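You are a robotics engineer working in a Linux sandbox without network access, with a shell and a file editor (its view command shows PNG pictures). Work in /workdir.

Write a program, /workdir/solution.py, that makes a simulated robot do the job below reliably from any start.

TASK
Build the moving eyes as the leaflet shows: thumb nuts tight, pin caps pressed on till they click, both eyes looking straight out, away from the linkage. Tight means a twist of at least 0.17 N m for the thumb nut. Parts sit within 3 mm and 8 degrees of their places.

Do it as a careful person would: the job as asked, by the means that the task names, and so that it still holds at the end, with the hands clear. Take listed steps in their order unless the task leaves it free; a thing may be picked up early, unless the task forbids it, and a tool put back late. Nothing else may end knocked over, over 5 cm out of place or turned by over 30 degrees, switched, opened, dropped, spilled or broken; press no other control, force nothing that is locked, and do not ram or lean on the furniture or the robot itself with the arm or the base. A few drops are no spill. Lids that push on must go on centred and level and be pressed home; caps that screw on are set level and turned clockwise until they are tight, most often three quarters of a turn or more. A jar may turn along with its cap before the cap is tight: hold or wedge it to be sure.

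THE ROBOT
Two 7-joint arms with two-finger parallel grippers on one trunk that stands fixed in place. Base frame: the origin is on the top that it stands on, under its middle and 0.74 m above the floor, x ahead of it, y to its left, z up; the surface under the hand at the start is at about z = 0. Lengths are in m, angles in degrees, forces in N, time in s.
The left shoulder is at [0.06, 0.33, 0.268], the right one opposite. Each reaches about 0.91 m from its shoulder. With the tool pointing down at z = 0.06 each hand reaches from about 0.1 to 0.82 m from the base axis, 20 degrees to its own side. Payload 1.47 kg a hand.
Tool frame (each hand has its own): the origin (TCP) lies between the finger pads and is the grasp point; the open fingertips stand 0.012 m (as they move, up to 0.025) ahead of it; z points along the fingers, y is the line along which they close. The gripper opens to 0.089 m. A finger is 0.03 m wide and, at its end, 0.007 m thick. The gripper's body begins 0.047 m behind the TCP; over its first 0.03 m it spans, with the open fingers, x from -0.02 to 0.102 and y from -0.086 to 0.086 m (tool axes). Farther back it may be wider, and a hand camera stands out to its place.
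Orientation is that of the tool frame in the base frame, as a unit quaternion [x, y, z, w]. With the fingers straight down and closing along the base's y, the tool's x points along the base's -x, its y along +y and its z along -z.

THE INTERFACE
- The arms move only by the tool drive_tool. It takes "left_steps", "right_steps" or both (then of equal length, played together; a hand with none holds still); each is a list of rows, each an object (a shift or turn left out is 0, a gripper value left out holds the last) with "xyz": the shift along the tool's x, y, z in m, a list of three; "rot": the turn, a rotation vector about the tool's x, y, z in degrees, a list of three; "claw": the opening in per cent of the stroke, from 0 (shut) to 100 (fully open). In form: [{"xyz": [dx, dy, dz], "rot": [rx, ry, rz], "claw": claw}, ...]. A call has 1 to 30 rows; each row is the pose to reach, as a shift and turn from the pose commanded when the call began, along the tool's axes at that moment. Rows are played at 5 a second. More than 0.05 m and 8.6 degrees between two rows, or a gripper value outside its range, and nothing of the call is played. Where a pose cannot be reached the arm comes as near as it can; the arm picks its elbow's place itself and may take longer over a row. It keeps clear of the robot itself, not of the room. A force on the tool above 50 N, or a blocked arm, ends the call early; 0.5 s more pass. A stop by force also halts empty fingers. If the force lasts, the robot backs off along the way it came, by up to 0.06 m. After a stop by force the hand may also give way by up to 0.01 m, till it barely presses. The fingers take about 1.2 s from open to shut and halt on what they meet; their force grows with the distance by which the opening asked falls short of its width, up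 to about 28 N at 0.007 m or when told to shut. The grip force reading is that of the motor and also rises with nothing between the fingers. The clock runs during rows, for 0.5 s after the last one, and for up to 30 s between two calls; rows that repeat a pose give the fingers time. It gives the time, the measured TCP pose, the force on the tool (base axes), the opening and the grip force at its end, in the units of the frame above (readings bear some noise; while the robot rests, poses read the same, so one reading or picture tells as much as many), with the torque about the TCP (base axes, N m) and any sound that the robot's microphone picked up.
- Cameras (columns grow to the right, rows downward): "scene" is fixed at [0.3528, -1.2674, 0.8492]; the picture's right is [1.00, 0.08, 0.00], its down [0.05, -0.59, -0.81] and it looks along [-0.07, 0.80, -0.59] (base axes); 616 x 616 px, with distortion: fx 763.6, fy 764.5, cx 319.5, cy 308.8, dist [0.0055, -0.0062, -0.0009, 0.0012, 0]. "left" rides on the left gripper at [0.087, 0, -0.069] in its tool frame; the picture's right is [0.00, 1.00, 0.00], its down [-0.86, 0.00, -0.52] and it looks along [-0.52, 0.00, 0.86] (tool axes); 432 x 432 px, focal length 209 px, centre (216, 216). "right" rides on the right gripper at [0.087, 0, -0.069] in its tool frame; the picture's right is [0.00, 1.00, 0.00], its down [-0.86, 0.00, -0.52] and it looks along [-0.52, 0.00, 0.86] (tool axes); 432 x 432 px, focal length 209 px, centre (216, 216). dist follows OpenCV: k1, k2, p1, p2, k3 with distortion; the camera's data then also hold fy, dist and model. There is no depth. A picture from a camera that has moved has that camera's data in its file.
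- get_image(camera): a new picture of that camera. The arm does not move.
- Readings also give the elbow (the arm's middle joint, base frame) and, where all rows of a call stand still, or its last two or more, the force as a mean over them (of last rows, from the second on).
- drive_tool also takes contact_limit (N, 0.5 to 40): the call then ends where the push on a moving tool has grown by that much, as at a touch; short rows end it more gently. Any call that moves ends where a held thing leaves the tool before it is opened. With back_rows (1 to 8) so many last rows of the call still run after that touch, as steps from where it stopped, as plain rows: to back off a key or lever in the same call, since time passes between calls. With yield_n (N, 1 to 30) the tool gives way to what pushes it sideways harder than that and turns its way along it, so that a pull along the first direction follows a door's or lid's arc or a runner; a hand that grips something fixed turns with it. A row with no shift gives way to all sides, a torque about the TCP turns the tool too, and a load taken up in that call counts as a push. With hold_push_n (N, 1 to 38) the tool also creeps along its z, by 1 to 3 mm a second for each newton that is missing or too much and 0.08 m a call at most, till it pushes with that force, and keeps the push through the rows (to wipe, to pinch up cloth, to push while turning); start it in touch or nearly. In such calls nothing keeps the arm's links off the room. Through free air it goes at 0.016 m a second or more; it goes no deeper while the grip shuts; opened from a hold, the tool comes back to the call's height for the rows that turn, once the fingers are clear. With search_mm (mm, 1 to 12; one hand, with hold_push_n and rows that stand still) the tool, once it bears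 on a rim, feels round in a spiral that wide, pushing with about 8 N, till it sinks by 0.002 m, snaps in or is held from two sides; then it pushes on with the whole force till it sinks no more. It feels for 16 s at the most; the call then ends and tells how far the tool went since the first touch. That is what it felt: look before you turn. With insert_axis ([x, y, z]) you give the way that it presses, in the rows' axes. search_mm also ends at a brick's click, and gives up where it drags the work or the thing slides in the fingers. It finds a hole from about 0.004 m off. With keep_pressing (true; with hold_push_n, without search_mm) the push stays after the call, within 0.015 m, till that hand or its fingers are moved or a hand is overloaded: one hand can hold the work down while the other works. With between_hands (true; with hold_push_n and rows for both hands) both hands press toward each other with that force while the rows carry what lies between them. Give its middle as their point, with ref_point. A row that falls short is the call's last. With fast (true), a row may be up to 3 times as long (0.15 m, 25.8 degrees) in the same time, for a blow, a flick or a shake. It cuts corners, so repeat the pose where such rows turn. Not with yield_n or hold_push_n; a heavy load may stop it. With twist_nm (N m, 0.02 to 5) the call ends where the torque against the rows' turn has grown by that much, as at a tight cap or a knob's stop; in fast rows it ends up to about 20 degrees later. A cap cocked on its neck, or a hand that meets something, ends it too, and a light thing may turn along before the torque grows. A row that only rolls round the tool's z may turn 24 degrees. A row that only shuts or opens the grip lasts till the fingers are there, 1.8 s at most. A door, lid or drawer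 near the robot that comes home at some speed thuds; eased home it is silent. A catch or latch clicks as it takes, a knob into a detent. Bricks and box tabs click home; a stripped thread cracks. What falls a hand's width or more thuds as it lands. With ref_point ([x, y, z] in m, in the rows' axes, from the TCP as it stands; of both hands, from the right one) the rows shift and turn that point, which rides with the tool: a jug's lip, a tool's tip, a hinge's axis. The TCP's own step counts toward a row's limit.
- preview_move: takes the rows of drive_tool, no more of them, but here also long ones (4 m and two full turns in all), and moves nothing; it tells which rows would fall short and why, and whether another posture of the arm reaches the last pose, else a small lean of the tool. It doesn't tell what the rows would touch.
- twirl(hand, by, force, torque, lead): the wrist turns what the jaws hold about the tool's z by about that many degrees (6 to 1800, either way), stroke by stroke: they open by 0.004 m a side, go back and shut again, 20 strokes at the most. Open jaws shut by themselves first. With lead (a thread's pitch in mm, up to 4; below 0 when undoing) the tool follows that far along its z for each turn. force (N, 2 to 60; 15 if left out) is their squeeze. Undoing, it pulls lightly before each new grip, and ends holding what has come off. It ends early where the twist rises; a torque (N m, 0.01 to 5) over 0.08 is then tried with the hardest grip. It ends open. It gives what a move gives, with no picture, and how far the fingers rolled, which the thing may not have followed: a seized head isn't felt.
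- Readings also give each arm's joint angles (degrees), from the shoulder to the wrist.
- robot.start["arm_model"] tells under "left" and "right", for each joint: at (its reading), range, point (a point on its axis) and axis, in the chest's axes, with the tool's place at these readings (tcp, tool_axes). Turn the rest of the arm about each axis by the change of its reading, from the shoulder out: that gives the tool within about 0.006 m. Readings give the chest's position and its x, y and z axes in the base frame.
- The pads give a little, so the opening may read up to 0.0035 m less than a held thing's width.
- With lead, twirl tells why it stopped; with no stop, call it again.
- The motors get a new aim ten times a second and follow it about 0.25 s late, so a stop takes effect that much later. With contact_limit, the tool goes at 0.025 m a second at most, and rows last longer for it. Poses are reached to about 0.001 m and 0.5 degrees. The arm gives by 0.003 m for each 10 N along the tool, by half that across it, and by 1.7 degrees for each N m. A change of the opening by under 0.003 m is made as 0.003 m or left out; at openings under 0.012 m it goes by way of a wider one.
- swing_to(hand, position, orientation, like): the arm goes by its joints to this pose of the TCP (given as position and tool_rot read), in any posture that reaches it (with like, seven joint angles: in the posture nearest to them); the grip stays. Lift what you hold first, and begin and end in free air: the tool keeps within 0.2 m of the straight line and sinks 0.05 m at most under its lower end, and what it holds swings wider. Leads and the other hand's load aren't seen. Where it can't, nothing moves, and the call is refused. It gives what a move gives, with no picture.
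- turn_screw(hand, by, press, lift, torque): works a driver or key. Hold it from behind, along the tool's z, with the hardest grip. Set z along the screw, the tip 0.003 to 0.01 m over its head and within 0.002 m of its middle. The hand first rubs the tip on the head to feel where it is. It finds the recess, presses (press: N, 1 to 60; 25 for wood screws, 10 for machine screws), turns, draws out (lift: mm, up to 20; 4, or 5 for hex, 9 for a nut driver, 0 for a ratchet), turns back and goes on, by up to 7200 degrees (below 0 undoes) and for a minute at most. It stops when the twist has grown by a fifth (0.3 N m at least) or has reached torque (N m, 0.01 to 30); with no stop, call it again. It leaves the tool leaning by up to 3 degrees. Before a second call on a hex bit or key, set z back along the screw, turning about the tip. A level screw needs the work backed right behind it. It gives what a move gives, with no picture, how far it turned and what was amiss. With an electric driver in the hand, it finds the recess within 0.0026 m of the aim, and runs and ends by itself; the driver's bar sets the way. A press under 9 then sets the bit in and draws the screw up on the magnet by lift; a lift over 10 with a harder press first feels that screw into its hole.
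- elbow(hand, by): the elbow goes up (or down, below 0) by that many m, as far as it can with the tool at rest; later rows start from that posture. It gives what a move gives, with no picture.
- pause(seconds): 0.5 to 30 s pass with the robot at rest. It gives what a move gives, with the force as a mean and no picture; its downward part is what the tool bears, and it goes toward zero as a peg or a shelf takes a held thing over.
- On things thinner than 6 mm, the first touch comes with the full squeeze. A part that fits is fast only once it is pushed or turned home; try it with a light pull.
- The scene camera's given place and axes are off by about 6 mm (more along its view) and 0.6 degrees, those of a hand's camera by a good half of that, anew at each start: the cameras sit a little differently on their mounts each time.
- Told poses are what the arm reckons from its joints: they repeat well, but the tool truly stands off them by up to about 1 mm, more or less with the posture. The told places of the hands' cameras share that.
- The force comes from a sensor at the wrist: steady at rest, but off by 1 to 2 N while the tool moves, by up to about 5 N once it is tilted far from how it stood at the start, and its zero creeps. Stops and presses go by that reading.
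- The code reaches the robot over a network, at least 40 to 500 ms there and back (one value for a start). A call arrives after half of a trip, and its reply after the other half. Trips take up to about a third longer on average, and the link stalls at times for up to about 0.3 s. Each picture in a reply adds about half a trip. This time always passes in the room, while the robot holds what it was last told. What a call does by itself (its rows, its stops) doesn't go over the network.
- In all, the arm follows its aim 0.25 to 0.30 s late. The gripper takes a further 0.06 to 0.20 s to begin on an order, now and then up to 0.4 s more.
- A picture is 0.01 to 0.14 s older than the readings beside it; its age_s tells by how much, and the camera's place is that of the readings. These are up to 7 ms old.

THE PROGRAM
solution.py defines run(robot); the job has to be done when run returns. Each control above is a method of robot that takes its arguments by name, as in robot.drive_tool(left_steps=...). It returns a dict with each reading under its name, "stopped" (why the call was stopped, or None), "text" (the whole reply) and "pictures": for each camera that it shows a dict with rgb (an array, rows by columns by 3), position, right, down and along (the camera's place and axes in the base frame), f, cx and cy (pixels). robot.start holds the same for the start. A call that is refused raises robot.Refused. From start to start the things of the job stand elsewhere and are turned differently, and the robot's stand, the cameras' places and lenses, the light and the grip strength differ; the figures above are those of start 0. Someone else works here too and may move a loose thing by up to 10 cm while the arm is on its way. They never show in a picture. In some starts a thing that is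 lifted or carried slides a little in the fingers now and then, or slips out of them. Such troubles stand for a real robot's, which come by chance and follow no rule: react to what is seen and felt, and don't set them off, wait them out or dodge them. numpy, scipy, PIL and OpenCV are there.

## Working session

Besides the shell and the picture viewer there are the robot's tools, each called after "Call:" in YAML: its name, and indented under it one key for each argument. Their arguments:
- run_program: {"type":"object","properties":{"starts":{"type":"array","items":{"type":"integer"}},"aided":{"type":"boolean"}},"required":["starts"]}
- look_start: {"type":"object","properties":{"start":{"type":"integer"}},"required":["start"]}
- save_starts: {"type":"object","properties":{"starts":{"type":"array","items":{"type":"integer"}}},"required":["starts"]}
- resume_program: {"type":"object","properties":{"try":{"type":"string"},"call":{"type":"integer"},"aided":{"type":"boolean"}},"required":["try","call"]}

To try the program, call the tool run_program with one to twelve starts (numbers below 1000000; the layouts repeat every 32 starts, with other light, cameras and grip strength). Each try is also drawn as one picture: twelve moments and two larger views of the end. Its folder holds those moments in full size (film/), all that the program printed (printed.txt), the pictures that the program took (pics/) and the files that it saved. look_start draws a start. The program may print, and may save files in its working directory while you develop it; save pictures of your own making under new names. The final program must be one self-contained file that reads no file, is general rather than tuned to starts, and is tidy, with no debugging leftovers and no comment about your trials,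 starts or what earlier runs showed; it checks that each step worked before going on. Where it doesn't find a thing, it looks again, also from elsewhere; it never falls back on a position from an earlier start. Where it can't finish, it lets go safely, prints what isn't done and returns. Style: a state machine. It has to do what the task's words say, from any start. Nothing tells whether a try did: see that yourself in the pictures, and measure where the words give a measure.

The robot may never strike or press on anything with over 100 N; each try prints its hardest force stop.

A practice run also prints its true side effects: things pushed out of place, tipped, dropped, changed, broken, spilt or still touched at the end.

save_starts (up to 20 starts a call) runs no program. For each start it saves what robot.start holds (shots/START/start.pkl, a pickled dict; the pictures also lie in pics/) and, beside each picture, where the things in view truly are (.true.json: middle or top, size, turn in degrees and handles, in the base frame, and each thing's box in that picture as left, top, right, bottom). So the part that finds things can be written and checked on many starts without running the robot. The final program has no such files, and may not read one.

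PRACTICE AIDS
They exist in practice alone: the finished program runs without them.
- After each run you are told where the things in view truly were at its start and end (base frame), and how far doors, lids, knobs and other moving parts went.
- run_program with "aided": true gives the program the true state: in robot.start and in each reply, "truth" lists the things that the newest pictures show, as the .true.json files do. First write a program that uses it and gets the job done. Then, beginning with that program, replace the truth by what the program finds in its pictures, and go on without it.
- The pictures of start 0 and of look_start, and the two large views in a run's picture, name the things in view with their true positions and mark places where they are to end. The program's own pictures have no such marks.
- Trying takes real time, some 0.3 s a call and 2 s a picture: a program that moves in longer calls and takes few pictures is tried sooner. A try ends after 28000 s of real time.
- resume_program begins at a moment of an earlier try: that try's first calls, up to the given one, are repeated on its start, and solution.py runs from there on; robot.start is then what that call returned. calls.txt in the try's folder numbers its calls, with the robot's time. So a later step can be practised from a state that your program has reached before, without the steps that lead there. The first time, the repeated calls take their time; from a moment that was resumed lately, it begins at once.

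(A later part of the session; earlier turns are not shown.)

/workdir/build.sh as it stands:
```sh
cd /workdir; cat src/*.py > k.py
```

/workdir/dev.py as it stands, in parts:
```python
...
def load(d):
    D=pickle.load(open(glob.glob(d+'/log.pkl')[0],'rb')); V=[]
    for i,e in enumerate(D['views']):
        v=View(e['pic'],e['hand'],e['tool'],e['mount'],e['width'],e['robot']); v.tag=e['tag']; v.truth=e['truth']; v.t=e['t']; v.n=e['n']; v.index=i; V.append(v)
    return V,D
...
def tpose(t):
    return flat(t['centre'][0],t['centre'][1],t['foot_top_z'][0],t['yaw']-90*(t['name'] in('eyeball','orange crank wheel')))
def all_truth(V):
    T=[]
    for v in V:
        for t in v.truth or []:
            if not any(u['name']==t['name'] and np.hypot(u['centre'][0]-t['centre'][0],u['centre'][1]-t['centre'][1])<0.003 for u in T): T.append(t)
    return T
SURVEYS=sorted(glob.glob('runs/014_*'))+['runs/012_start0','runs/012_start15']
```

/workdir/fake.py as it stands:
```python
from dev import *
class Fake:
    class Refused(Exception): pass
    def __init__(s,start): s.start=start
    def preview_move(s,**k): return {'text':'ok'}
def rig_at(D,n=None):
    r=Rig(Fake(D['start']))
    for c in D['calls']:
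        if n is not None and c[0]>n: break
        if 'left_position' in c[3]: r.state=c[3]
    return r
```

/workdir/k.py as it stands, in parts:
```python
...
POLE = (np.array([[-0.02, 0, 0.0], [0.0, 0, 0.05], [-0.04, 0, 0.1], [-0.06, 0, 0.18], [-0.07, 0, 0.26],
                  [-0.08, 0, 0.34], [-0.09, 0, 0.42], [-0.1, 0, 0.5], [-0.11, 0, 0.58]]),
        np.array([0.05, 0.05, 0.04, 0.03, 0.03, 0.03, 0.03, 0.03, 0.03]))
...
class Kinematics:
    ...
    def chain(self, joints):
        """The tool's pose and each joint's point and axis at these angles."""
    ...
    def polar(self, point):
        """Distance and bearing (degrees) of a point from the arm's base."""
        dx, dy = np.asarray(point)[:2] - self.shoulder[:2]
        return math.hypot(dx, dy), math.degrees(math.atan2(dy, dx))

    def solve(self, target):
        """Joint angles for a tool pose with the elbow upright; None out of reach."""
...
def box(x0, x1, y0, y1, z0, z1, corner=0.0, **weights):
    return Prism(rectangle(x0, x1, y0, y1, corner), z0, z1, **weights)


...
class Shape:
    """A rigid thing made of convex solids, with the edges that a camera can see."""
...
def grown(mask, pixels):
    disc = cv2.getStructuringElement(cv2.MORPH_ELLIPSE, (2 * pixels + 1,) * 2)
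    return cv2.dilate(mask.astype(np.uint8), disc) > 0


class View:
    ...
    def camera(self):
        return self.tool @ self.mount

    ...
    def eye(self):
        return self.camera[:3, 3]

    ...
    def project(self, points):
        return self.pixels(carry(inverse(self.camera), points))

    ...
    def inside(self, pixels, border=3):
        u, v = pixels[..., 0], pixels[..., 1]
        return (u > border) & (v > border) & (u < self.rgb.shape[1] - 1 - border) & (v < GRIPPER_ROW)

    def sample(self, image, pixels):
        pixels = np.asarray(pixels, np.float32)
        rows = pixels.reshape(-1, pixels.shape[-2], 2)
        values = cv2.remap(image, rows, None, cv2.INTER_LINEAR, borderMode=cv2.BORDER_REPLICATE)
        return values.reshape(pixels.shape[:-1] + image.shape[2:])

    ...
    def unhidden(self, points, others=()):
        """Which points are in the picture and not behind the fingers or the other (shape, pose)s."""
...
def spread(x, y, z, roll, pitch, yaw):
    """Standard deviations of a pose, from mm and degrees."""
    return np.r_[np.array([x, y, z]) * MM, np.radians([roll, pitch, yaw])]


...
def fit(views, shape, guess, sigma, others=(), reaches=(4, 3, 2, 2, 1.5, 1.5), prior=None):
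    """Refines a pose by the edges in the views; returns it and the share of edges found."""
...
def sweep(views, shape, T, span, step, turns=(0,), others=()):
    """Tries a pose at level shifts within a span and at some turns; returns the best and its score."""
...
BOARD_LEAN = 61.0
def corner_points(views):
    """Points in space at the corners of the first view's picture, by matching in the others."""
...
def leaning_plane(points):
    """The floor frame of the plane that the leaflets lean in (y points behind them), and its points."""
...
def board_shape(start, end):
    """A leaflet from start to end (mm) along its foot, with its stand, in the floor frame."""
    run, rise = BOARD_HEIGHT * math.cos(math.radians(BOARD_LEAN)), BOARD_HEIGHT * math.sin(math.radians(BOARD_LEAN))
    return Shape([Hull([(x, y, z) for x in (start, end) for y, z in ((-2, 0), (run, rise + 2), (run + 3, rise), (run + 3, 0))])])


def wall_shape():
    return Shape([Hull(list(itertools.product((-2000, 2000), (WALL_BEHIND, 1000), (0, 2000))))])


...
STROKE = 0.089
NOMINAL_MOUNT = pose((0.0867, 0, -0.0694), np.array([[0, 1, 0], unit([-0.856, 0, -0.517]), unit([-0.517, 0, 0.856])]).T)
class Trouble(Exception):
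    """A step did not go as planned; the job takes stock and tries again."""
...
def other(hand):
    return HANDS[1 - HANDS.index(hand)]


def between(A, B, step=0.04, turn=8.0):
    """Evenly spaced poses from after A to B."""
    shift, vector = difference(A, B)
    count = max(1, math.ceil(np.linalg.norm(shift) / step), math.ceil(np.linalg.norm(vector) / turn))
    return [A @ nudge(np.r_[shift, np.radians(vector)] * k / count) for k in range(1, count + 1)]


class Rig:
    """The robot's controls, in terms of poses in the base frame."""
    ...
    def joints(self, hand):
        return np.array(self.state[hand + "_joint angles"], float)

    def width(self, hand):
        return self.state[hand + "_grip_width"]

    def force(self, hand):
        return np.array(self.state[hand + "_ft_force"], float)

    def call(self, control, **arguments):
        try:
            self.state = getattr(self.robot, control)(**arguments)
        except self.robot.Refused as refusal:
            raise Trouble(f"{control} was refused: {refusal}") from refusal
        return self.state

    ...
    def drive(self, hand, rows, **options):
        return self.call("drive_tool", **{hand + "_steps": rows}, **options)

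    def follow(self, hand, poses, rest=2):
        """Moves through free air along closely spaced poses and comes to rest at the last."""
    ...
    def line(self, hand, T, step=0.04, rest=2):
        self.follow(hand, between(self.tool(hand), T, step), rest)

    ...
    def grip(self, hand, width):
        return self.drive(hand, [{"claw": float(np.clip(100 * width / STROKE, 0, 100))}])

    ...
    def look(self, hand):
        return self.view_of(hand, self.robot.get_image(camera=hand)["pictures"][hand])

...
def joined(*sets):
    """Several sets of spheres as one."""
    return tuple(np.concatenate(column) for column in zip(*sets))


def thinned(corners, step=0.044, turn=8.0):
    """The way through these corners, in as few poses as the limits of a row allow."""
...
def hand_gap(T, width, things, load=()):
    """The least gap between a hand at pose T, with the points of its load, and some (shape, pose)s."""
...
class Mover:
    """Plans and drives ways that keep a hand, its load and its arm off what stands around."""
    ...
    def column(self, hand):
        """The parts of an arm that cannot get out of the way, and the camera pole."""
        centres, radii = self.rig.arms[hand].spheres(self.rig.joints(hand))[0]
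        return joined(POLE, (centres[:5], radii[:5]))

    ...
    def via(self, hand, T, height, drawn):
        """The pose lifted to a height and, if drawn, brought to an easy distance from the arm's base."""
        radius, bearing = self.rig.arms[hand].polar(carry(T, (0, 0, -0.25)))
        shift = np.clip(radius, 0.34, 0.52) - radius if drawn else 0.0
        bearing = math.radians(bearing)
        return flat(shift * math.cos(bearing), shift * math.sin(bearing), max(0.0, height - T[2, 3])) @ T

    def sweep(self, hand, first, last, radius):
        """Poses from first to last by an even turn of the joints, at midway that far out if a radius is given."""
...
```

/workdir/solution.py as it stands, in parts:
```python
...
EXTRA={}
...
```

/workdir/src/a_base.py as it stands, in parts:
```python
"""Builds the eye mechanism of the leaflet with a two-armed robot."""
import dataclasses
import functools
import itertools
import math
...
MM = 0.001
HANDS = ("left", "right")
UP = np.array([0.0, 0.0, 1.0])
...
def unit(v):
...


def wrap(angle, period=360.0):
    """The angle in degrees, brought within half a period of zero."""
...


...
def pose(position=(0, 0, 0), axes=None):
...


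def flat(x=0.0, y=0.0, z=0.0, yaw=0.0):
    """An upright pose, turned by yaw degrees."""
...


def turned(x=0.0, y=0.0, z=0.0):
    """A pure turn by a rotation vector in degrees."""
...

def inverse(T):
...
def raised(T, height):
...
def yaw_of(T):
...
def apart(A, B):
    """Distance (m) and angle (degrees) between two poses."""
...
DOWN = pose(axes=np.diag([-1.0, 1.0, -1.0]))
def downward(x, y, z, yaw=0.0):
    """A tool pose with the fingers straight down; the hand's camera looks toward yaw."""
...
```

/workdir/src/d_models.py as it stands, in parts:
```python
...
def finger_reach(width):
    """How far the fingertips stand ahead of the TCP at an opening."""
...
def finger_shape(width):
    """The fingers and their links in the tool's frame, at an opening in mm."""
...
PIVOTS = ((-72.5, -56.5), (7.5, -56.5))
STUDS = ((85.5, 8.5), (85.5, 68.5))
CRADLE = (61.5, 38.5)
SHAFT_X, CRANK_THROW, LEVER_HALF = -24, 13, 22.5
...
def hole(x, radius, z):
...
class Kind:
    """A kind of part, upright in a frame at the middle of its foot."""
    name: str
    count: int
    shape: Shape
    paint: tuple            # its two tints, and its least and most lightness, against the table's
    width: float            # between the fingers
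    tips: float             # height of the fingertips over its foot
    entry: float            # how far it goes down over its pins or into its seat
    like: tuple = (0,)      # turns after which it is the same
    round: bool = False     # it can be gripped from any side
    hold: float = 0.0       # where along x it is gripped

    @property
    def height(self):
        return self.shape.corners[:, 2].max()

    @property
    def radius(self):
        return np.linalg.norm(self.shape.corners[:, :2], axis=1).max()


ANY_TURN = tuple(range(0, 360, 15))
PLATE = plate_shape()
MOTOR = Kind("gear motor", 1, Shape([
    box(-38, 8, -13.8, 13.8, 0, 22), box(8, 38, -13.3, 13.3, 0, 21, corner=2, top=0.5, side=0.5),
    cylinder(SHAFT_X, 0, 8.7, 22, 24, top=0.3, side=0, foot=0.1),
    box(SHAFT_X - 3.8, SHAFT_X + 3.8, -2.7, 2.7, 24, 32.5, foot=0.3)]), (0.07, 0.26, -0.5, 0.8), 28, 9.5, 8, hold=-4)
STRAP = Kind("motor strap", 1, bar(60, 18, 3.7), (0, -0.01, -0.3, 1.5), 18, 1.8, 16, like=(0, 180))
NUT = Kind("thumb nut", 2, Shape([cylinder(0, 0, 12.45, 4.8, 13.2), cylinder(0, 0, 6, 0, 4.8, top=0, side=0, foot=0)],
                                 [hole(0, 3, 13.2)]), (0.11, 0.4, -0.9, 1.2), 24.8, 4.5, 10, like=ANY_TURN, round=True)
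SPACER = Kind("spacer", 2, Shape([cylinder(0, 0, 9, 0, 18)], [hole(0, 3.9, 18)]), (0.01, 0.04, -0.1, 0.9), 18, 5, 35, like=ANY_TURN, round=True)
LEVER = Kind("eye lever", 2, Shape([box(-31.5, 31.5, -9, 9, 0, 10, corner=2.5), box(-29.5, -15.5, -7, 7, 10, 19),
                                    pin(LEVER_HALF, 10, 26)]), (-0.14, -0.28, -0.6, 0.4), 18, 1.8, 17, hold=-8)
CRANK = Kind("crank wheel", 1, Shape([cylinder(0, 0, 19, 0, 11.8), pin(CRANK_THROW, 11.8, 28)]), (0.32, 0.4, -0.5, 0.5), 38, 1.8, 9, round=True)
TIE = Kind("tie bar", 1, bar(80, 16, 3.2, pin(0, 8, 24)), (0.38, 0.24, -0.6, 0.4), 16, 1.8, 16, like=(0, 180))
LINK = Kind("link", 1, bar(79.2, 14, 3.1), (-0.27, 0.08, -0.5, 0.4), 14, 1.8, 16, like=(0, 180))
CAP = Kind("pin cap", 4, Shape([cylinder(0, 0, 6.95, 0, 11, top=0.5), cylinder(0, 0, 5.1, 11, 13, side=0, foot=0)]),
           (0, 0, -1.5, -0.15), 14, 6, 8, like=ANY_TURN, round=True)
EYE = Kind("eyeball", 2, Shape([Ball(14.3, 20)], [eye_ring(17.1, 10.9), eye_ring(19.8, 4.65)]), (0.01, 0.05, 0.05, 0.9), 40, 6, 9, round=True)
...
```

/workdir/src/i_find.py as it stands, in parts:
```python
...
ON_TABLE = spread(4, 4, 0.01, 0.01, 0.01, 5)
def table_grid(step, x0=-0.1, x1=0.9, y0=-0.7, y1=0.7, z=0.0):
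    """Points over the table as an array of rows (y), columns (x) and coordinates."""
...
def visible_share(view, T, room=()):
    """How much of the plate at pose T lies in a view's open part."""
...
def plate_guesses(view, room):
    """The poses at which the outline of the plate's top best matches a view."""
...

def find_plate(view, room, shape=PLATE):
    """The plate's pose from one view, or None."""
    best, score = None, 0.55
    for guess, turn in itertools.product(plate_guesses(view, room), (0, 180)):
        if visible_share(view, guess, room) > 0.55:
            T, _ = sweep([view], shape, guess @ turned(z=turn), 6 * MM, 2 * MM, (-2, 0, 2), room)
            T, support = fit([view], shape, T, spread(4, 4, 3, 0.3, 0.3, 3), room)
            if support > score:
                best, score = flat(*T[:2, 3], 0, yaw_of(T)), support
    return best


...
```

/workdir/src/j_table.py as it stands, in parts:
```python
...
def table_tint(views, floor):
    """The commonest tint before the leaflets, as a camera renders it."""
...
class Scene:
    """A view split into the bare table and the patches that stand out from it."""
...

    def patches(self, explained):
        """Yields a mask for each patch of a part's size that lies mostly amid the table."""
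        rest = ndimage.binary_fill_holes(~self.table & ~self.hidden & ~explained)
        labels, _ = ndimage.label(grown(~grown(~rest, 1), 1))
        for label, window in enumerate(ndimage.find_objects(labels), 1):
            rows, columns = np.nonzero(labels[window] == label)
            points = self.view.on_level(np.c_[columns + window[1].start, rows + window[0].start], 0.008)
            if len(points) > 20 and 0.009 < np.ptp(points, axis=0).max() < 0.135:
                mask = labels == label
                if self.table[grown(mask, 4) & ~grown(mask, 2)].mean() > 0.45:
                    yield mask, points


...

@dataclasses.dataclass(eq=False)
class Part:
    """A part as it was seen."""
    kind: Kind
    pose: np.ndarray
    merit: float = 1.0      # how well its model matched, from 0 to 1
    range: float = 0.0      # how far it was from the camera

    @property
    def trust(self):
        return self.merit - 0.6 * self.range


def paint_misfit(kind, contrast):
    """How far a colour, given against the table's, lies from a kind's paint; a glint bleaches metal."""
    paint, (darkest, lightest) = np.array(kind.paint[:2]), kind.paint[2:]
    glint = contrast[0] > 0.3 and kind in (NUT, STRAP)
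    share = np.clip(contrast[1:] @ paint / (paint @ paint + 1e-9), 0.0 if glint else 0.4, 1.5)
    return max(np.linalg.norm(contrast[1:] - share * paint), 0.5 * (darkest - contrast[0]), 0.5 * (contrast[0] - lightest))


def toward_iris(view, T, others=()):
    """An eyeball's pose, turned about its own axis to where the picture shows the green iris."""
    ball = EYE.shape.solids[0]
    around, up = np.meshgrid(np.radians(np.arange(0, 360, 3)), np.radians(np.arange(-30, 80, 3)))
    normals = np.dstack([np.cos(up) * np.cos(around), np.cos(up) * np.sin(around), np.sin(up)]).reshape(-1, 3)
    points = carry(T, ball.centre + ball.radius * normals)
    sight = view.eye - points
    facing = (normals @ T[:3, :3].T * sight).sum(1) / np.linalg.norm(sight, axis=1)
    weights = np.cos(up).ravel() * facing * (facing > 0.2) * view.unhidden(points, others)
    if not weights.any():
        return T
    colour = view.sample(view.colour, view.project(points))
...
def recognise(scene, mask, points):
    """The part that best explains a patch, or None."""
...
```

```bash
cd /workdir && python3 - <<'E'
s=open('src/d_models.py').read()
s=s.replace('''    hold: float = 0.0       # where along x it is gripped
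''','''    hold: float = 0.0       # where along x it is gripped
    proud: float = 0.0      # how far over its place it stops until it is screwed or pressed home
''')
s=s.replace("24.8, 4.5, 10, like=ANY_TURN, round=True)","24.8, 4.5, 10, like=ANY_TURN, round=True, proud=8.5)")
s=s.replace("14, 6, 8, like=ANY_TURN, round=True)","14, 6, 8, like=ANY_TURN, round=True, proud=1.8)")
s+='''

@dataclasses.dataclass(eq=False)
class Step:
    """A part's place: on one point, or across two, each given as (what bears it, x, y) in that thing's frame."""
    name: str
    kind: Kind
    z: float
    points: list
    turn: float = 0.0       # against what bears it


STEPS = (
    Step("motor", MOTOR, 9, [("plate", *CRADLE)]),
    Step("strap", STRAP, 31, [("plate", *stud) for stud in STUDS]),
    Step("first nut", NUT, 37, [("plate", *STUDS[0])]),
    Step("second nut", NUT, 37, [("plate", *STUDS[1])]),
    Step("first spacer", SPACER, 9, [("plate", *PIVOTS[0])]),
    Step("second spacer", SPACER, 9, [("plate", *PIVOTS[1])]),
    Step("first lever", LEVER, 27, [("plate", PIVOTS[0][0], PIVOTS[0][1] + LEVER_HALF)], 90),
    Step("second lever", LEVER, 27, [("plate", PIVOTS[1][0], PIVOTS[1][1] + LEVER_HALF)], 90),
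    Step("crank", CRANK, 33, [("motor", SHAFT_X, 0)], -90),
    Step("tie bar", TIE, 37, [("first lever", LEVER_HALF, 0), ("second lever", LEVER_HALF, 0)]),
    Step("link", LINK, 45, [("tie bar", 0, 0), ("crank", CRANK_THROW, 0)]),
    Step("first lever's cap", CAP, 45.3, [("first lever", LEVER_HALF, 0)]),
    Step("second lever's cap", CAP, 45.3, [("second lever", LEVER_HALF, 0)]),
    Step("tie bar's cap", CAP, 53.3, [("tie bar", 0, 0)]),
    Step("crank's cap", CAP, 53.3, [("crank", CRANK_THROW, 0)]),
    Step("first eye", EYE, 37, [("first lever", -LEVER_HALF, 0)], 180),
    Step("second eye", EYE, 37, [("second lever", -LEVER_HALF, 0)], 180),
)
'''
open('src/d_models.py','w').write(s)
s=open('src/a_base.py').read()
s=s.replace("import dataclasses\n","import dataclasses\nimport enum\n")
open('src/a_base.py','w').write(s)
s=open('src/i_find.py').read()
s=s.replace('''def find_plate(view, room, shape=PLATE):
    """The plate's pose from one view, or None."""
    best, score = None, 0.55
    for guess, turn in itertools.product(plate_guesses(view, room), (0, 180)):
        if visible_share(view, guess, room) > 0.55:
            T, _ = sweep([view], shape, guess @ turned(z=turn), 6 * MM, 2 * MM, (-2, 0, 2), room)
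            T, support = fit([view], shape, T, spread(4, 4, 3, 0.3, 0.3, 3), room)
''','''def find_plate(view, room, fitted=()):
    """The plate's pose from one view, or None; the fitted parts are given in its frame."""
    best, score = None, 0.55
    for guess, turn in itertools.product(plate_guesses(view, room), (0, 180)):
        if visible_share(view, guess, room) > 0.55:
            T = guess @ turned(z=turn)
            others = [*room, *((part.kind.shape, T @ part.pose) for part in fitted)]
            T, _ = sweep([view], PLATE, T, 6 * MM, 2 * MM, (-2, 0, 2), others)
            T, support = fit([view], PLATE, T, spread(4, 4, 3, 0.3, 0.3, 3), others)
''')
open('src/i_find.py','w').write(s)
E
cat > src/k_bench.py <<'E'


# ---------------------------------------------------------------- what is known of the bench

class Relief:
    """How high unknown things may stand on the table, carved down by each picture. It serves as a shape."""
    STEP = 0.01

    def __init__(self, floor, feet):
        self.cells = table_grid(self.STEP, -0.2, 0.95, -0.85, 0.85)
        self.levels = np.arange(0, 0.235, self.STEP)
        self.corners = np.array([self.cells[0, 0], self.cells[-1, -1] + UP * self.levels[-1]])
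        self.bare = np.zeros(self.cells.shape[:2], bool)
        self.clear = np.zeros((len(self.levels),) + self.bare.shape, bool)
        self.clear[0] = carry(inverse(floor), self.cells)[..., 1] > -0.015
        for foot in feet:
            self.clear[0] |= np.linalg.norm(self.cells[..., :2] - foot[:2], axis=2) < 0.095
        self.field = None

    def carve(self, view, table, known):
        """Clears the space through which the view sees the table or things of known shape."""
        passed = ~grown(~grown(grown(grown(~(table | known), 0) & ~speckle(table | known), 6) == 0, 6), 0)
        pixels = view.project(self.cells)
        self.bare |= view.inside(pixels) & (view.sample(table.astype(np.uint8), pixels) > 0)
        for clear, z in zip(self.clear, self.levels):
            pixels = view.project(self.cells + UP * z)
            clear |= view.inside(pixels) & (view.sample(passed.astype(np.uint8), pixels) > 0)
        self.field = None

    def distance(self, points):
        """How far each point lies from anything unknown."""
        if self.field is None:
            free = np.logical_or.accumulate(self.clear, axis=0)
            self.field = (ndimage.distance_transform_edt(np.pad(free, ((0, 6), (0, 0), (0, 0)), constant_values=True)) - 0.7) * self.STEP
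        return ndimage.map_coordinates(self.field, ((points - self.cells[0, 0]) / self.STEP).T[::-1], order=1, mode="nearest")


class Bench:
    """The leaflets, the plate, the parts fitted to it and those that lie loose."""

    def __init__(self, floor, tints, feet):
        self.floor, self.tints = floor, tints
        self.relief = Relief(floor, feet)
        self.along = np.arange(-1.5, 1.5, 4 * MM)
        self.gaps = np.zeros((8, len(self.along)), bool)
        self.room = self.leaflets_and_wall()
        self.plate = None
        self.fitted = {}
        self.loose = []

    def leaflets_and_wall(self):
        """The leaflets are taken to stand wherever the table was not seen through their plane."""
        labels, _ = ndimage.label(self.gaps.sum(0) < 2)
        runs = [self.along[window] / MM for window, in ndimage.find_objects(labels)]
        boards = [board_shape(run[0] - 3, run[-1] + 3) for run in runs if run[-1] - run[0] > 100]
        return [(shape, self.floor) for shape in boards + [wall_shape()]]

    def assembly(self, but=None):
        """The plate and the fitted parts as (shape, pose)s."""
        if self.plate is None:
            return []
        return [(PLATE, self.plate)] + [(part.kind.shape, self.plate @ part.pose)
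                                        for name, part in self.fitted.items() if name != but]

    def top(self):
        """The height of the plate with what is fitted to it."""
        return max(carry(T, shape.corners)[:, 2].max() for shape, T in self.assembly())

    def around(self, but=None):
        """All that stands on the table but the leaflets and the assembly."""
        return [(self.relief, np.eye(4))] + [(part.kind.shape, part.pose) for part in self.loose if part is not but]

    def clutter(self):
        """All that a hand has to pass over, with a block for the assembly."""
        block = [] if self.plate is None else [(Shape([box(-113, 113, -87, 87, 0, self.top() / MM, spacing=1)]), self.plate)]
        return self.around() + block

    def seat(self, step):
        """A step's place in the plate's frame, as the parts that bear it were last seen."""
        frames = [self.fitted[name].pose if name in self.fitted else np.eye(4) for name, _, _ in step.points]
        points = np.array([carry(T, (x * MM, y * MM, 0))[:2] for T, (_, x, y) in zip(frames, step.points)])
        dx, dy = points[-1] - points[0]
        yaw = math.degrees(math.atan2(dy, dx)) if len(points) > 1 else yaw_of(frames[0])
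        return flat(*points.mean(0), step.z * MM, yaw + step.turn)

    def take_in(self, view, held=()):
        """Updates the loose parts, the relief and the leaflets' ends from a view; returns the parts that it shows."""
        known = np.any([np.zeros_like(view.blocked)] + [view.cover(*thing, 4) for thing in self.assembly()], axis=0)
        blocked = np.any([view.blocked] + [view.cover(*thing, 6) for thing in held], axis=0)
        scene = Scene(view, self.tints[view.hand], self.floor, known | blocked)
        for part in list(self.loose):
            cover = view.cover(part.kind.shape, part.pose)
            if cover.sum() > 60 and scene.table[cover].mean() > 0.5:
                self.loose.remove(part)
        shown = [recognise(scene, *patch) for patch in scene.patches()]
        shown = [self.note(part) for part in shown if part and part.merit > 0.36 and part.range < 0.62]
        for part in self.loose:
            known |= view.cover(part.kind.shape, part.pose, 3)
        self.relief.carve(view, scene.table, known & ~blocked)
        heights = np.linspace(0.015, 0.12, len(self.gaps))[:, None]
        plane = np.dstack(np.broadcast_arrays(self.along, heights / math.tan(math.radians(BOARD_LEAN)), heights))
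        pixels = view.project(carry(self.floor, plane))
        self.gaps |= view.inside(pixels) & (view.sample(scene.table.astype(np.uint8), pixels) > 0)
        self.room = self.leaflets_and_wall()
        return shown

    def note(self, seen):
        """Enters a sighting, unless a better one of that spot is known; returns the entry that stands."""
        rivals = [part for part in self.loose if part.kind.shape.distance(
            carry(inverse(part.pose), [seen.pose[:3, 3] + UP * 4 * MM]))[0] < 0.008 or apart(part.pose, seen.pose)[0] < 0.018]
        best = max(rivals, key=lambda part: part.trust, default=None)
        if best and best.trust > seen.trust and not (seen.merit > 0.5 and seen.range < 0.26):
            return best
        self.loose = [part for part in self.loose if part not in rivals] + [seen]
        return seen

    def follow_plate(self, views, held=()):
        """Measures the plate anew, also where it has been moved; tells whether it was seen."""
        for moved in (False, True):
            guess = find_plate(views[-1], [*self.room, *held], self.fitted.values()) if moved else self.plate
            if guess is None:
                break
            guess = flat(*guess[:2, 3], 0, yaw_of(guess))
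            others = [*self.room, *held, *((part.kind.shape, guess @ part.pose) for part in self.fitted.values())]
            T, _ = sweep(views, PLATE, guess, 4 * MM, MM, (-1, 0, 1), others)
            T, support = fit(views, PLATE, T, spread(3, 3, 0.7, 0.15, 0.15, 2), others)
            if support > 0.5:
                self.plate = T
                return True
        return False

    def follow_part(self, name, views, held=()):
        """Measures a fitted part anew, within the play that it has; returns the share of its edges found."""
        part = self.fitted[name]
        others = [*self.assembly(but=name), *held]
        sigma = spread(0.8, 0.8, 0.01, 0.01, 0.01, 0.01 if part.kind.like is ANY_TURN else 3)
        T, support = fit(views, part.kind.shape, self.plate @ part.pose, sigma, others)
        if support > 0.4:
            part.pose = inverse(self.plate) @ T
        return support
E
python3 - <<'E'
s=open('/workdir/src/k_bench.py').read()
s=s.replace('''        passed = ~grown(~grown(grown(grown(~(table | known), 0) & ~speckle(table | known), 6) == 0, 6), 0)
''','''        unknown = grown(~grown(table | known, 1), 1)
        passed = grown(~grown(unknown, 6), 6)
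''')
open('/workdir/src/k_bench.py','w').write(s)
s=open('/workdir/src/j_table.py').read()
s=s.replace("def patches(self, explained):","def patches(self):").replace(" & ~self.hidden & ~explained)"," & ~self.hidden)")
open('/workdir/src/j_table.py','w').write(s)
E
cat > src/l_plan.py <<'E'


# ---------------------------------------------------------------- choosing grasps and viewpoints

PICK_OPENING, RELEASE_OPENING, SQUEEZE = 12 * MM, 8 * MM, 8 * MM
APPROACH_HEIGHT = 0.075
LEANS = (0, 12, -12, 22, -22)


def grasp_pose(kind, turn, lean):
    """The tool's pose in a part's frame; at turn 0 the camera is on the part's -x side."""
    tips = max(kind.tips, 1.8 + 16.5 * abs(math.sin(math.radians(lean))))
    return downward(kind.hold * MM, 0, tips * MM, turn) @ turned(y=lean) @ flat(z=-finger_reach(kind.width * MM))


def finger_gap(T, width, things):
    """The least gap between a hand and some (shape, pose)s, also where a pin points at a finger's face."""
    fingers = finger_shape(round(width / MM))
    pins = [fingers.distance(carry(inverse(T) @ place, shape.corners)).min()
            for shape, place in things if isinstance(shape, Shape)]
    return min([hand_gap(T, width, things)] + pins)


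@dataclasses.dataclass(eq=False)
class Move:
    """How a part is taken, and how it is turned at its place or on which free spot it is set down."""
    score: float
    part: Part
    hand: str
    turn: float
    lean: float
    seat_turn: float = 0.0
    spot: np.ndarray = None

    @property
    def grasp(self):
        return grasp_pose(self.part.kind, self.turn, self.lean)


class Planner:
    """Chooses the hand, the grasp and, where one grasp cannot do both ends, a spot to change it."""

    def __init__(self, mover, bench):
        self.mover, self.bench = mover, bench

    def comfort(self, hand, T, width, things, wanted):
        """How well a hand fits in at a pose that it comes down to: from 1 down to 0, and 0 where it does not."""
        room = (hand_gap(T, width, self.bench.room) - 3 * MM) / 0.02
        if room <= 0:
            return 0.0
        ease = self.mover.ease(hand, T)
        if ease > 0:
            ease = min(ease, self.mover.ease(hand, raised(T, APPROACH_HEIGHT)), (finger_gap(T, width, things) - 0.5 * MM) / wanted)
        return max(0.0, min(room, ease))

    def at_table(self, move, place):
        """The comfort of taking or leaving a part at a pose on the table."""
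        things = self.bench.around(but=move.part) + self.bench.assembly()
        return self.comfort(move.hand, place @ move.grasp, move.part.kind.width * MM + PICK_OPENING, things, 0.01)

    def at_seat(self, move, seat):
        """The comfort of fitting a part; a nut needs room for the strokes of the wrist as well."""
        kind, T = move.part.kind, seat @ turned(z=move.seat_turn) @ move.grasp
        things = self.bench.around(but=move.part) + self.bench.assembly()
        if kind is NUT and move.lean or kind is EYE and abs(wrap(move.turn - 180)) > 60:
            return 0.0
        rolls = (0, 60, 120, -60) if kind is NUT else (0,)
        return min(self.comfort(move.hand, T @ turned(z=roll), kind.width * MM + RELEASE_OPENING, things, 0.003) for roll in rolls)

    def grasps(self, part, leans):
        """The moves by which a part can be taken, the best first."""
        moves = []
        for hand, lean, turn in itertools.product(HANDS, leans, range(0, 360, 15 if part.kind.round else 180)):
            move = Move(0.0, part, hand, turn, lean)
            move.score = self.at_table(move, part.pose) * (1 - abs(lean) / 35)
            if move.score > 0.03:
                moves.append(move)
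        return sorted(moves, key=lambda move: -move.score)

    def direct(self, grasps, seat, known):
        """The best of these grasps that also fits the part, or None; known keeps the comforts at the seat."""
        best = None
        for grasp, seat_turn in ((grasp, turn) for grasp in grasps for turn in grasp.part.kind.like):
            if best and grasp.score < best.score:
                break
            move = dataclasses.replace(grasp, seat_turn=seat_turn)
            key = move.hand, move.lean, (move.turn + seat_turn) % 360
            if key not in known:
                known[key] = self.at_seat(move, seat)
            move.score = min(move.score, known[key]) - self.awkwardness(move, seat)
            if known[key] > 0.03 and (best is None or move.score > best.score):
                best = move
        return best

    def awkwardness(self, move, seat):
        """A small cost for a wrist that is far turned, and for an iris that looks away from the camera."""
        shoulder = self.mover.rig.arms[move.hand]
        rolls = [wrap(yaw_of(T @ move.grasp) - shoulder.polar(T[:3, 3])[1])
                 for T in (move.part.pose, seat @ turned(z=move.seat_turn))]
        rolls = [wrap(roll - 180) for roll in rolls]
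        cost = (abs(rolls[0]) + abs(rolls[1]) + abs(rolls[0] - rolls[1])) / 4000
        return cost + (abs(wrap(move.turn - 180)) / 300 if move.part.kind is EYE else 0.0)

    def free_spots(self, hands, near):
        """Bare spots with room around them that these hands reach well, the best first."""
        bench, cells = self.bench, self.bench.relief.cells[::2, ::2]
        bare = ndimage.distance_transform_edt(bench.relief.bare)[::2, ::2] * Relief.STEP
        cells, bare = cells[bare > 0.03], bare[bare > 0.03]
        room = np.min([shape.distance(carry(inverse(T), cells + UP * 5 * MM)) for shape, T in bench.clutter() + bench.room], axis=0)
        reach = np.min([0.24 - abs(np.linalg.norm(cells[:, :2] - self.mover.rig.arms[hand].shoulder[:2], axis=1) - 0.47)
                        for hand in hands], axis=0)
        scores = np.minimum(np.minimum(room, bare + 0.02), np.minimum(reach + 0.02, 0.085)) - 0.05 * np.linalg.norm(cells - near, axis=1)
        spots = []
        for cell in cells[np.argsort(-np.where((room > 0.035) & (reach > 0), scores, -1))][:((room > 0.035) & (reach > 0)).sum()]:
            if len(spots) < 6 and all(np.linalg.norm(cell - spot) > 0.07 for spot in spots):
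                spots.append(cell)
        return spots

    def set_down(self, move, spot, yaw):
        """The move that leaves the part on a spot, scored by how well it goes there."""
        place = flat(*spot[:2], 0, yaw)
        things = self.bench.clutter() + self.bench.room
        outline = carry(place, move.part.kind.shape.corners) + UP * 5 * MM
        gap = min(shape.distance(carry(inverse(T), outline)).min() for shape, T in things if T is not move.part.pose)
        return dataclasses.replace(move, spot=place, score=min(move.score, self.at_table(move, place), gap / 0.025))

    def relay(self, grasps, seat, known):
        """The best move that sets a part down where a second grasp can fit it, or None."""
        firsts = [move for hand in HANDS for move in [move for move in grasps if move.hand == hand][:1]]
        best = None
        for first, hands in ((first, {first.hand, hand}) for first in firsts for hand in HANDS):
            for spot in self.free_spots(hands, first.part.pose[:3, 3])[:3]:
                for move in sorted((self.set_down(first, spot, yaw) for yaw in range(0, 360, 30)), key=lambda move: -move.score):
                    if move.score < max(0.03, best.score + 0.05 if best else 0):
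                        break
                    there = dataclasses.replace(first.part, pose=move.spot)
                    onward = self.direct(self.grasps(there, LEANS[:1 if best else 3]), seat, known)
                    if onward and (best is None or min(move.score, onward.score) > best.score):
                        best = dataclasses.replace(move, score=min(move.score, onward.score))
                    if first.part.kind.like is ANY_TURN:
                        break
                if best and best.score > 0.7 * first.score:
                    return best
        return best

    def choose(self, step):
        """The best move toward a step, or None."""
        seat, known = self.bench.plate @ self.bench.seat(step), {}
        parts = sorted((part for part in self.bench.loose if part.kind is step.kind), key=lambda part: -part.trust)
        grasps, moves = {part: [] for part in parts}, []
        for leans in (LEANS[:1], LEANS[1:]):
            for part in parts:
                grasps[part] = sorted(grasps[part] + self.grasps(part, leans), key=lambda move: -move.score)
                moves += filter(None, [self.direct(grasps[part], seat, known)])
                if any(move.score > 0.4 and move.part.merit > 0.5 for move in moves):
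                    return max(moves, key=lambda move: move.score + move.part.trust)
        for part in parts:
            relay = self.relay(grasps[part], seat, known)
            if relay:
                moves.append(dataclasses.replace(relay, score=0.5 * relay.score - 0.05))
        return max(moves, key=lambda move: move.score, default=None)


class Scout:
    """Chooses where a camera should look next: at what was seen least, and where a part went missing."""

    def __init__(self, mover, bench):
        self.mover, self.bench = mover, bench
        cells = table_grid(0.03, -0.02, 0.86, -0.72, 0.72).reshape(-1, 3)
        behind = carry(inverse(bench.floor), cells)[:, 1]
        reach = np.min([np.linalg.norm(cells[:, :2] - arm.shoulder[:2], axis=1) for arm in mover.rig.arms.values()], axis=0)
        self.cells = cells[(behind < 0.09) & (behind > -0.55) & (reach > 0.09) & (reach < 0.78)]
        self.wanted = np.ones(len(self.cells))
        self.stations = [station for hand in HANDS for station in self.stations_of(hand)]

    def in_sight(self, camera, spheres):
        """Which cells lie well within the picture from a camera pose, near and not behind the spheres."""
        x, y, z = carry(inverse(camera), self.cells).T
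        across, down = abs(x) / np.maximum(z, 1e-3), y / np.maximum(z, 1e-3)
        rays = self.cells - camera[:3, 3]
        distances, offsets = np.linalg.norm(rays, axis=1), spheres[0] - camera[:3, 3]
        along = rays / distances[:, None] @ offsets.T
        behind = ((offsets ** 2).sum(1) - along ** 2 < (spheres[1] + 0.01) ** 2) & (along > 0) & (along < distances[:, None])
        framed = (across < 0.92) & (down > -0.92) & ((down < 0.15) | ((down < 0.55) & (across < 0.3)))
        return framed & (distances < 0.5) & ~behind.any(1)

    def stations_of(self, hand):
        """Yields (hand, pose, cells in sight) for high poses all over an arm's reach."""
        arm = self.mover.rig.arms[hand]
        for radius, bearing, roll in itertools.product((0.3, 0.43, 0.56), range(-90, 91, 20), (45, 110, 180, 250, 315)):
            T = flat(*arm.shoulder[:2], 0, bearing) @ downward(radius, 0, 0.29, roll)
            if hand_gap(T, STROKE, self.bench.room) > 0.025 and self.mover.ease(hand, T) > 0.4:
                spheres = joined(self.mover.column(other(hand)), arm.spheres(arm.solve(T))[0])
                yield hand, T, self.in_sight(T @ NOMINAL_MOUNT, spheres)

    def note(self, view):
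        seen = self.in_sight(view.camera, view.robot)
        seen[seen] = view.unhidden(self.cells[seen], self.bench.room + self.bench.assembly())
        self.wanted[seen] *= 0.01

    def doubt(self, point, radius):
        """Asks for new looks around a point."""
        self.wanted = np.maximum(self.wanted, 3 * np.exp(-(np.linalg.norm(self.cells[:, :2] - point[:2], axis=1) / radius) ** 2))

    def next_station(self, least=0.0):
        """Takes the most telling station off the list; None if none would show so many wanted cells."""
        weights = self.wanted * ~np.any([shape.distance(carry(inverse(T), self.cells + UP * MM)) < 0
                                         for shape, T in self.bench.room + self.bench.assembly()[:1]], axis=0)
        if self.bench.plate is not None:
            weights = weights * np.clip((0.75 - np.linalg.norm(self.cells - self.bench.plate[:3, 3], axis=1)) / 0.25, 0.02, 1)
        gains = [weights[seen].sum() for _, _, seen in self.stations]
        if not gains or max(gains) <= least:
            return None
        hand, T, seen = self.stations.pop(int(np.argmax(gains)))
        self.wanted[seen] *= 0.6
        return hand, T
E
cat > src/m_job.py <<'E'


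# ---------------------------------------------------------------- the job

TIGHT = 0.25            # N m
THREAD_PITCH = 1.0      # mm
MOST_PRESS = 44.0       # N
TRIES_PER_STEP = 12
LOOKS_PER_SEARCH = 14


class GiveUp(Exception):
    """The job cannot be finished."""


State = enum.Enum("State", "ORIENT FIND_PLATE CALIBRATE SURVEY CHOOSE SEARCH APPROACH GRASP SET_DOWN CARRY AIM INSERT "
                           "TIGHTEN RELEASE PRESS VERIFY RECOVER INSPECT RETIRE END")


class Job:
    """The state machine: each state is the method of its name and returns the next state."""

    def __init__(self, robot):
        self.rig = Rig(robot)
        self.mover = Mover(self.rig)
        self.bench = self.planner = self.scout = None
        self.first_views = []
        self.uncalibrated = list(HANDS)
        self.move = None
        self.in_hand = None
        self.views = []
        self.tries = self.looks = self.insertions = 0

    def run(self):
        state = State.ORIENT
        while state is not State.END:
            try:
                state = getattr(self, state.name.lower())()
            except Trouble as trouble:
                print(f"{self.step.name if self.step else 'end'}, {state.name.lower()}: {trouble}")
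                self.tries += 1
                state = State.RECOVER if self.tries <= TRIES_PER_STEP + 3 else State.END
            except GiveUp as reason:
                print(f"Giving up: {reason}.")
                state = State.RETIRE
        undone = [step.name for step in STEPS if self.bench is None or step.name not in self.bench.fitted]
        print("Not done: " + ", ".join(undone) + "." if undone else "The moving eyes are built.")

    # ------------------------------------------------------------ helpers

    @property
    def step(self):
        """The first step of the leaflet that is not done."""
        return next((step for step in STEPS if self.bench is None or step.name not in self.bench.fitted), None)

    @property
    def hand(self):
        return self.move.hand

    @property
    def tool(self):
        return self.rig.tool(self.hand)

    def held(self):
        """The part in the hand as a list of (shape, pose)."""
        return [] if self.in_hand is None else [(self.move.part.kind.shape, self.tool @ self.in_hand)]

    def hold(self, in_hand):
        """Notes the pose of the part in the tool's frame, or None for an empty hand."""
        self.in_hand = in_hand
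        points = [] if in_hand is None else carry(in_hand, self.move.part.kind.shape.edges[::6, :3])
        self.mover.loads[self.hand] = np.reshape(points, (-1, 3))

    def travel(self, hand, goal):
        self.mover.room, self.mover.clutter = self.bench.room, self.bench.clutter()
        self.mover.travel(hand, goal)

    def look_round(self, hand):
        """Takes a picture and learns from it what lies on the table."""
        view = self.rig.look(hand)
        if self.bench.plate is not None and hand not in self.uncalibrated and visible_share(view, self.bench.plate, self.bench.room) > 0.6:
            self.bench.follow_plate([view], self.held())
        shown = self.bench.take_in(view, self.held())
        self.scout.note(view)
        self.mover.room = self.bench.room
        return view, shown

    def explore(self, least=0.0):
        """Looks from the most telling station that a hand gets to; None if there is none."""
        while station := self.scout.next_station(least):
            try:
                self.travel(*station)
            except NoWay:
                continue
            if self.rig.width(station[0]) < 0.8 * STROKE and self.in_hand is None:
                self.rig.grip(station[0], STROKE)
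            return self.look_round(station[0])[0]
        return None

    def lower(self, goal, limit):
        """Moves gently toward a pose until it is reached or the push has grown by the limit; tells whether it touched."""
        rows = self.rig.rows(self.hand, between(self.tool, goal, 4 * MM))
        return bool(self.rig.drive(self.hand, rows[:29] + rows[-1:], contact_limit=limit)["stopped"])

    def rise(self, height):
        self.rig.line(self.hand, raised(self.tool, height))

    def check_grip(self):
        if abs(self.rig.width(self.hand) - self.move.part.kind.width * MM + MM) > 3.5 * MM:
            raise Trouble(f"the fingers are {self.rig.width(self.hand) / MM:.1f} mm apart")

    def seat(self):
        """The place of the part in the hand, in the base frame."""
        return self.bench.plate @ self.bench.seat(self.step) @ turned(z=self.move.seat_turn)

    def seated_tool(self):
        """The tool's pose with the held part in its place."""
        seat = self.seat()
        return flat(*seat[:3, 3], yaw_of(seat)) @ inverse(self.in_hand)

    # ------------------------------------------------------------ getting to know the bench

    def orient(self):
        """Finds the plane of the leaflets, and with it the wall, from small steps of both cameras."""
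        points = np.zeros((0, 3))
        for roll in (0, 70, 70, 70):
            for hand in HANDS:
                start = self.rig.tool(hand)
                if roll:
                    start = start @ turned(z=-roll * np.sign(self.rig.robot.start[hand + "_joint angles"][6]))
                    start = pose(self.first_views[3 * HANDS.index(hand)].tool[:3, 3], start[:3, :3])
                    self.rig.line(hand, start)
                back = unit((self.rig.arms[hand].shoulder - start[:3, 3]) * [1, 1, 0])
                views = [self.rig.look(hand)]
                for k in (1, 2):
                    self.rig.line(hand, pose(k * (0.022 * back + 0.015 * UP)) @ start)
                    views.append(self.rig.look(hand))
                points = np.vstack([points, corner_points(views)])
                self.first_views += views
            floor, on_plane = leaning_plane(points)
            if len(on_plane) >= 25:
                break
        else:
            raise GiveUp("the leaflet is not to be seen")
        tints = {hand: table_tint([view for view in self.first_views if view.hand == hand], floor) for hand in HANDS}
        self.bench = Bench(floor, tints, [POLE[0][0]] + [arm.shoulder for arm in self.rig.arms.values()])
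        self.mover.room = self.bench.room
        self.planner, self.scout = Planner(self.mover, self.bench), Scout(self.mover, self.bench)
        return State.FIND_PLATE

    def find_plate(self):
        """Looks for the plate, in the first pictures and then from elsewhere."""
        views, self.first_views = self.first_views[2::3], []
        looks = itertools.chain(views, (self.explore() for _ in range(LOOKS_PER_SEARCH)))
        found = (find_plate(view, self.bench.room, self.bench.fitted.values()) for view in looks if view)
        self.bench.plate = next((T for T in found if T is not None), None)
        if self.bench.plate is None:
            raise GiveUp("the plate is not to be seen")
        for view in views:
            self.bench.take_in(view)
        return State.CALIBRATE

    def calibrate(self):
        """Learns how a hand's camera sits on its mount by looking at the plate from several sides."""
        if not self.uncalibrated:
            return State.SURVEY
        hand, centre = self.uncalibrated[0], self.bench.plate[:3, 3]
        arm, views = self.rig.arms[hand], []
        radius, bearing = arm.polar(centre)
        middle = flat(*arm.shoulder[:2], 0, bearing) @ flat(np.clip(radius, 0.3, 0.62))
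        rolls = np.array([45, 135, 225, 315])[::1 if self.rig.joints(hand)[6] > 0 else -1]
        for roll, height in zip(rolls, (0.24, 0.14, 0.21, 0.13)):
            for shift, turn, lift in itertools.product((0.03, 0.09), (0, 25, -25), (0, 0.06)):
                T = middle @ flat(yaw=roll + turn) @ downward(shift, 0, height + lift)
                if self.planner.comfort(hand, T, STROKE, self.bench.clutter(), 0.03) > 0.3:
                    with contextlib.suppress(NoWay):
                        self.travel(hand, T)
                        views.append(self.look_round(hand)[0])
                        break
        views = [view for view in views if visible_share(view, self.bench.plate, self.bench.room) > 0.5]
        if len(views) >= 2:
            mount, plate, support = calibrate(views, self.bench.plate, self.bench.room)
            if support < 0.5:
                self.tries += 1
                if self.tries > TRIES_PER_STEP:
                    raise GiveUp("the plate does not look as it should")
                return State.FIND_PLATE
            self.rig.mounts[hand], self.bench.plate = mount, plate
        self.uncalibrated.remove(hand)
        return State.CALIBRATE

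    def survey(self):
        """Looks over the table until little of it is unseen."""
        return State.SURVEY if self.explore(least=5.0) else State.CHOOSE

    # ------------------------------------------------------------ fetching a part

    def choose(self):
        """Picks a part, a hand and a grasp for the next step."""
        if self.step is None:
            return State.INSPECT
        if self.tries > TRIES_PER_STEP:
            raise GiveUp(f"the {self.step.name} did not go in")
        self.move = self.planner.choose(self.step)
        return State.APPROACH if self.move else State.SEARCH

    def search(self):
        """Looks again from elsewhere for a part that is missing or seems out of reach."""
        self.looks += 1
        for part in self.bench.loose:
            if part.kind is self.step.kind:
                self.scout.doubt(part.pose[:3, 3], 0.08)
        if self.looks > LOOKS_PER_SEARCH or not self.explore():
            raise GiveUp(f"no {self.step.kind.name} was found within reach")
        return State.CHOOSE

    def approach(self):
        """Goes over the part and makes sure that it still lies there."""
        move, part, kind = self.move, self.move.part, self.move.part.kind
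        self.travel(self.hand, raised(part.pose @ move.grasp, APPROACH_HEIGHT))
        self.rig.grip(self.hand, kind.width * MM + PICK_OPENING)
        view, shown = self.look_round(self.hand)
        seen = [seen for seen in shown if seen.kind is kind and apart(seen.pose, part.pose)[0] < 0.02]
        if not seen:
            T, support = fit([view], kind.shape, part.pose, ON_TABLE, self.bench.assembly())
            if part not in self.bench.loose or support < 0.55:
                self.bench.loose = [known for known in self.bench.loose if known is not part]
                self.scout.doubt(part.pose[:3, 3], 0.12)
                raise Trouble(f"the {kind.name} is not where it was")
            seen = [self.bench.note(Part(kind, T, support, 0.2))]
        turn = min(kind.like, key=lambda turn: apart(seen[0].pose @ turned(z=turn), part.pose)[1])
        seen[0].pose = seen[0].pose @ turned(z=turn)
        if kind.like is ANY_TURN:
            seen[0].pose = pose(seen[0].pose[:3, 3], part.pose[:3, :3])
        distance, angle = apart(seen[0].pose, part.pose)
        move.part = seen[0]
        if distance > 0.012 or angle > 12 or self.planner.at_table(move, move.part.pose) < min(0.3, 0.5 * move.score):
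            self.tries += 0.5
            return State.CHOOSE
        return State.GRASP

    def grasp(self):
        """Goes down around the part, shuts the fingers and lifts it."""
        move, part, kind = self.move, self.move.part, self.move.part.kind
        goal = part.pose @ move.grasp
        self.rig.line(self.hand, raised(goal, kind.height + 0.012))
        if self.lower(goal, 6) and self.tool[2, 3] > goal[2, 3] + 2 * MM:
            raise Trouble("the fingers met something on the way down")
        sigma = spread(2, 2, 0.01, 0.01, 0.01, 0.01 if kind.like is ANY_TURN else 3)
        T, support = fit([self.rig.look(self.hand)], kind.shape, part.pose, sigma, self.bench.assembly())
        if support < 0.3 or apart(T, part.pose)[0] > 4 * MM:
            raise Trouble(f"the {kind.name} is not between the fingers")
        self.rig.grip(self.hand, kind.width * MM - SQUEEZE)
        self.check_grip()
        in_hand = inverse(self.tool) @ T
        if not kind.round:
            in_hand[:3, :3] = inverse(move.grasp)[:3, :3]
        in_hand[1, 3] = 0.0
        self.bench.loose.remove(part)
        self.hold(in_hand)
        self.insertions = 0
        self.rise(0.03)
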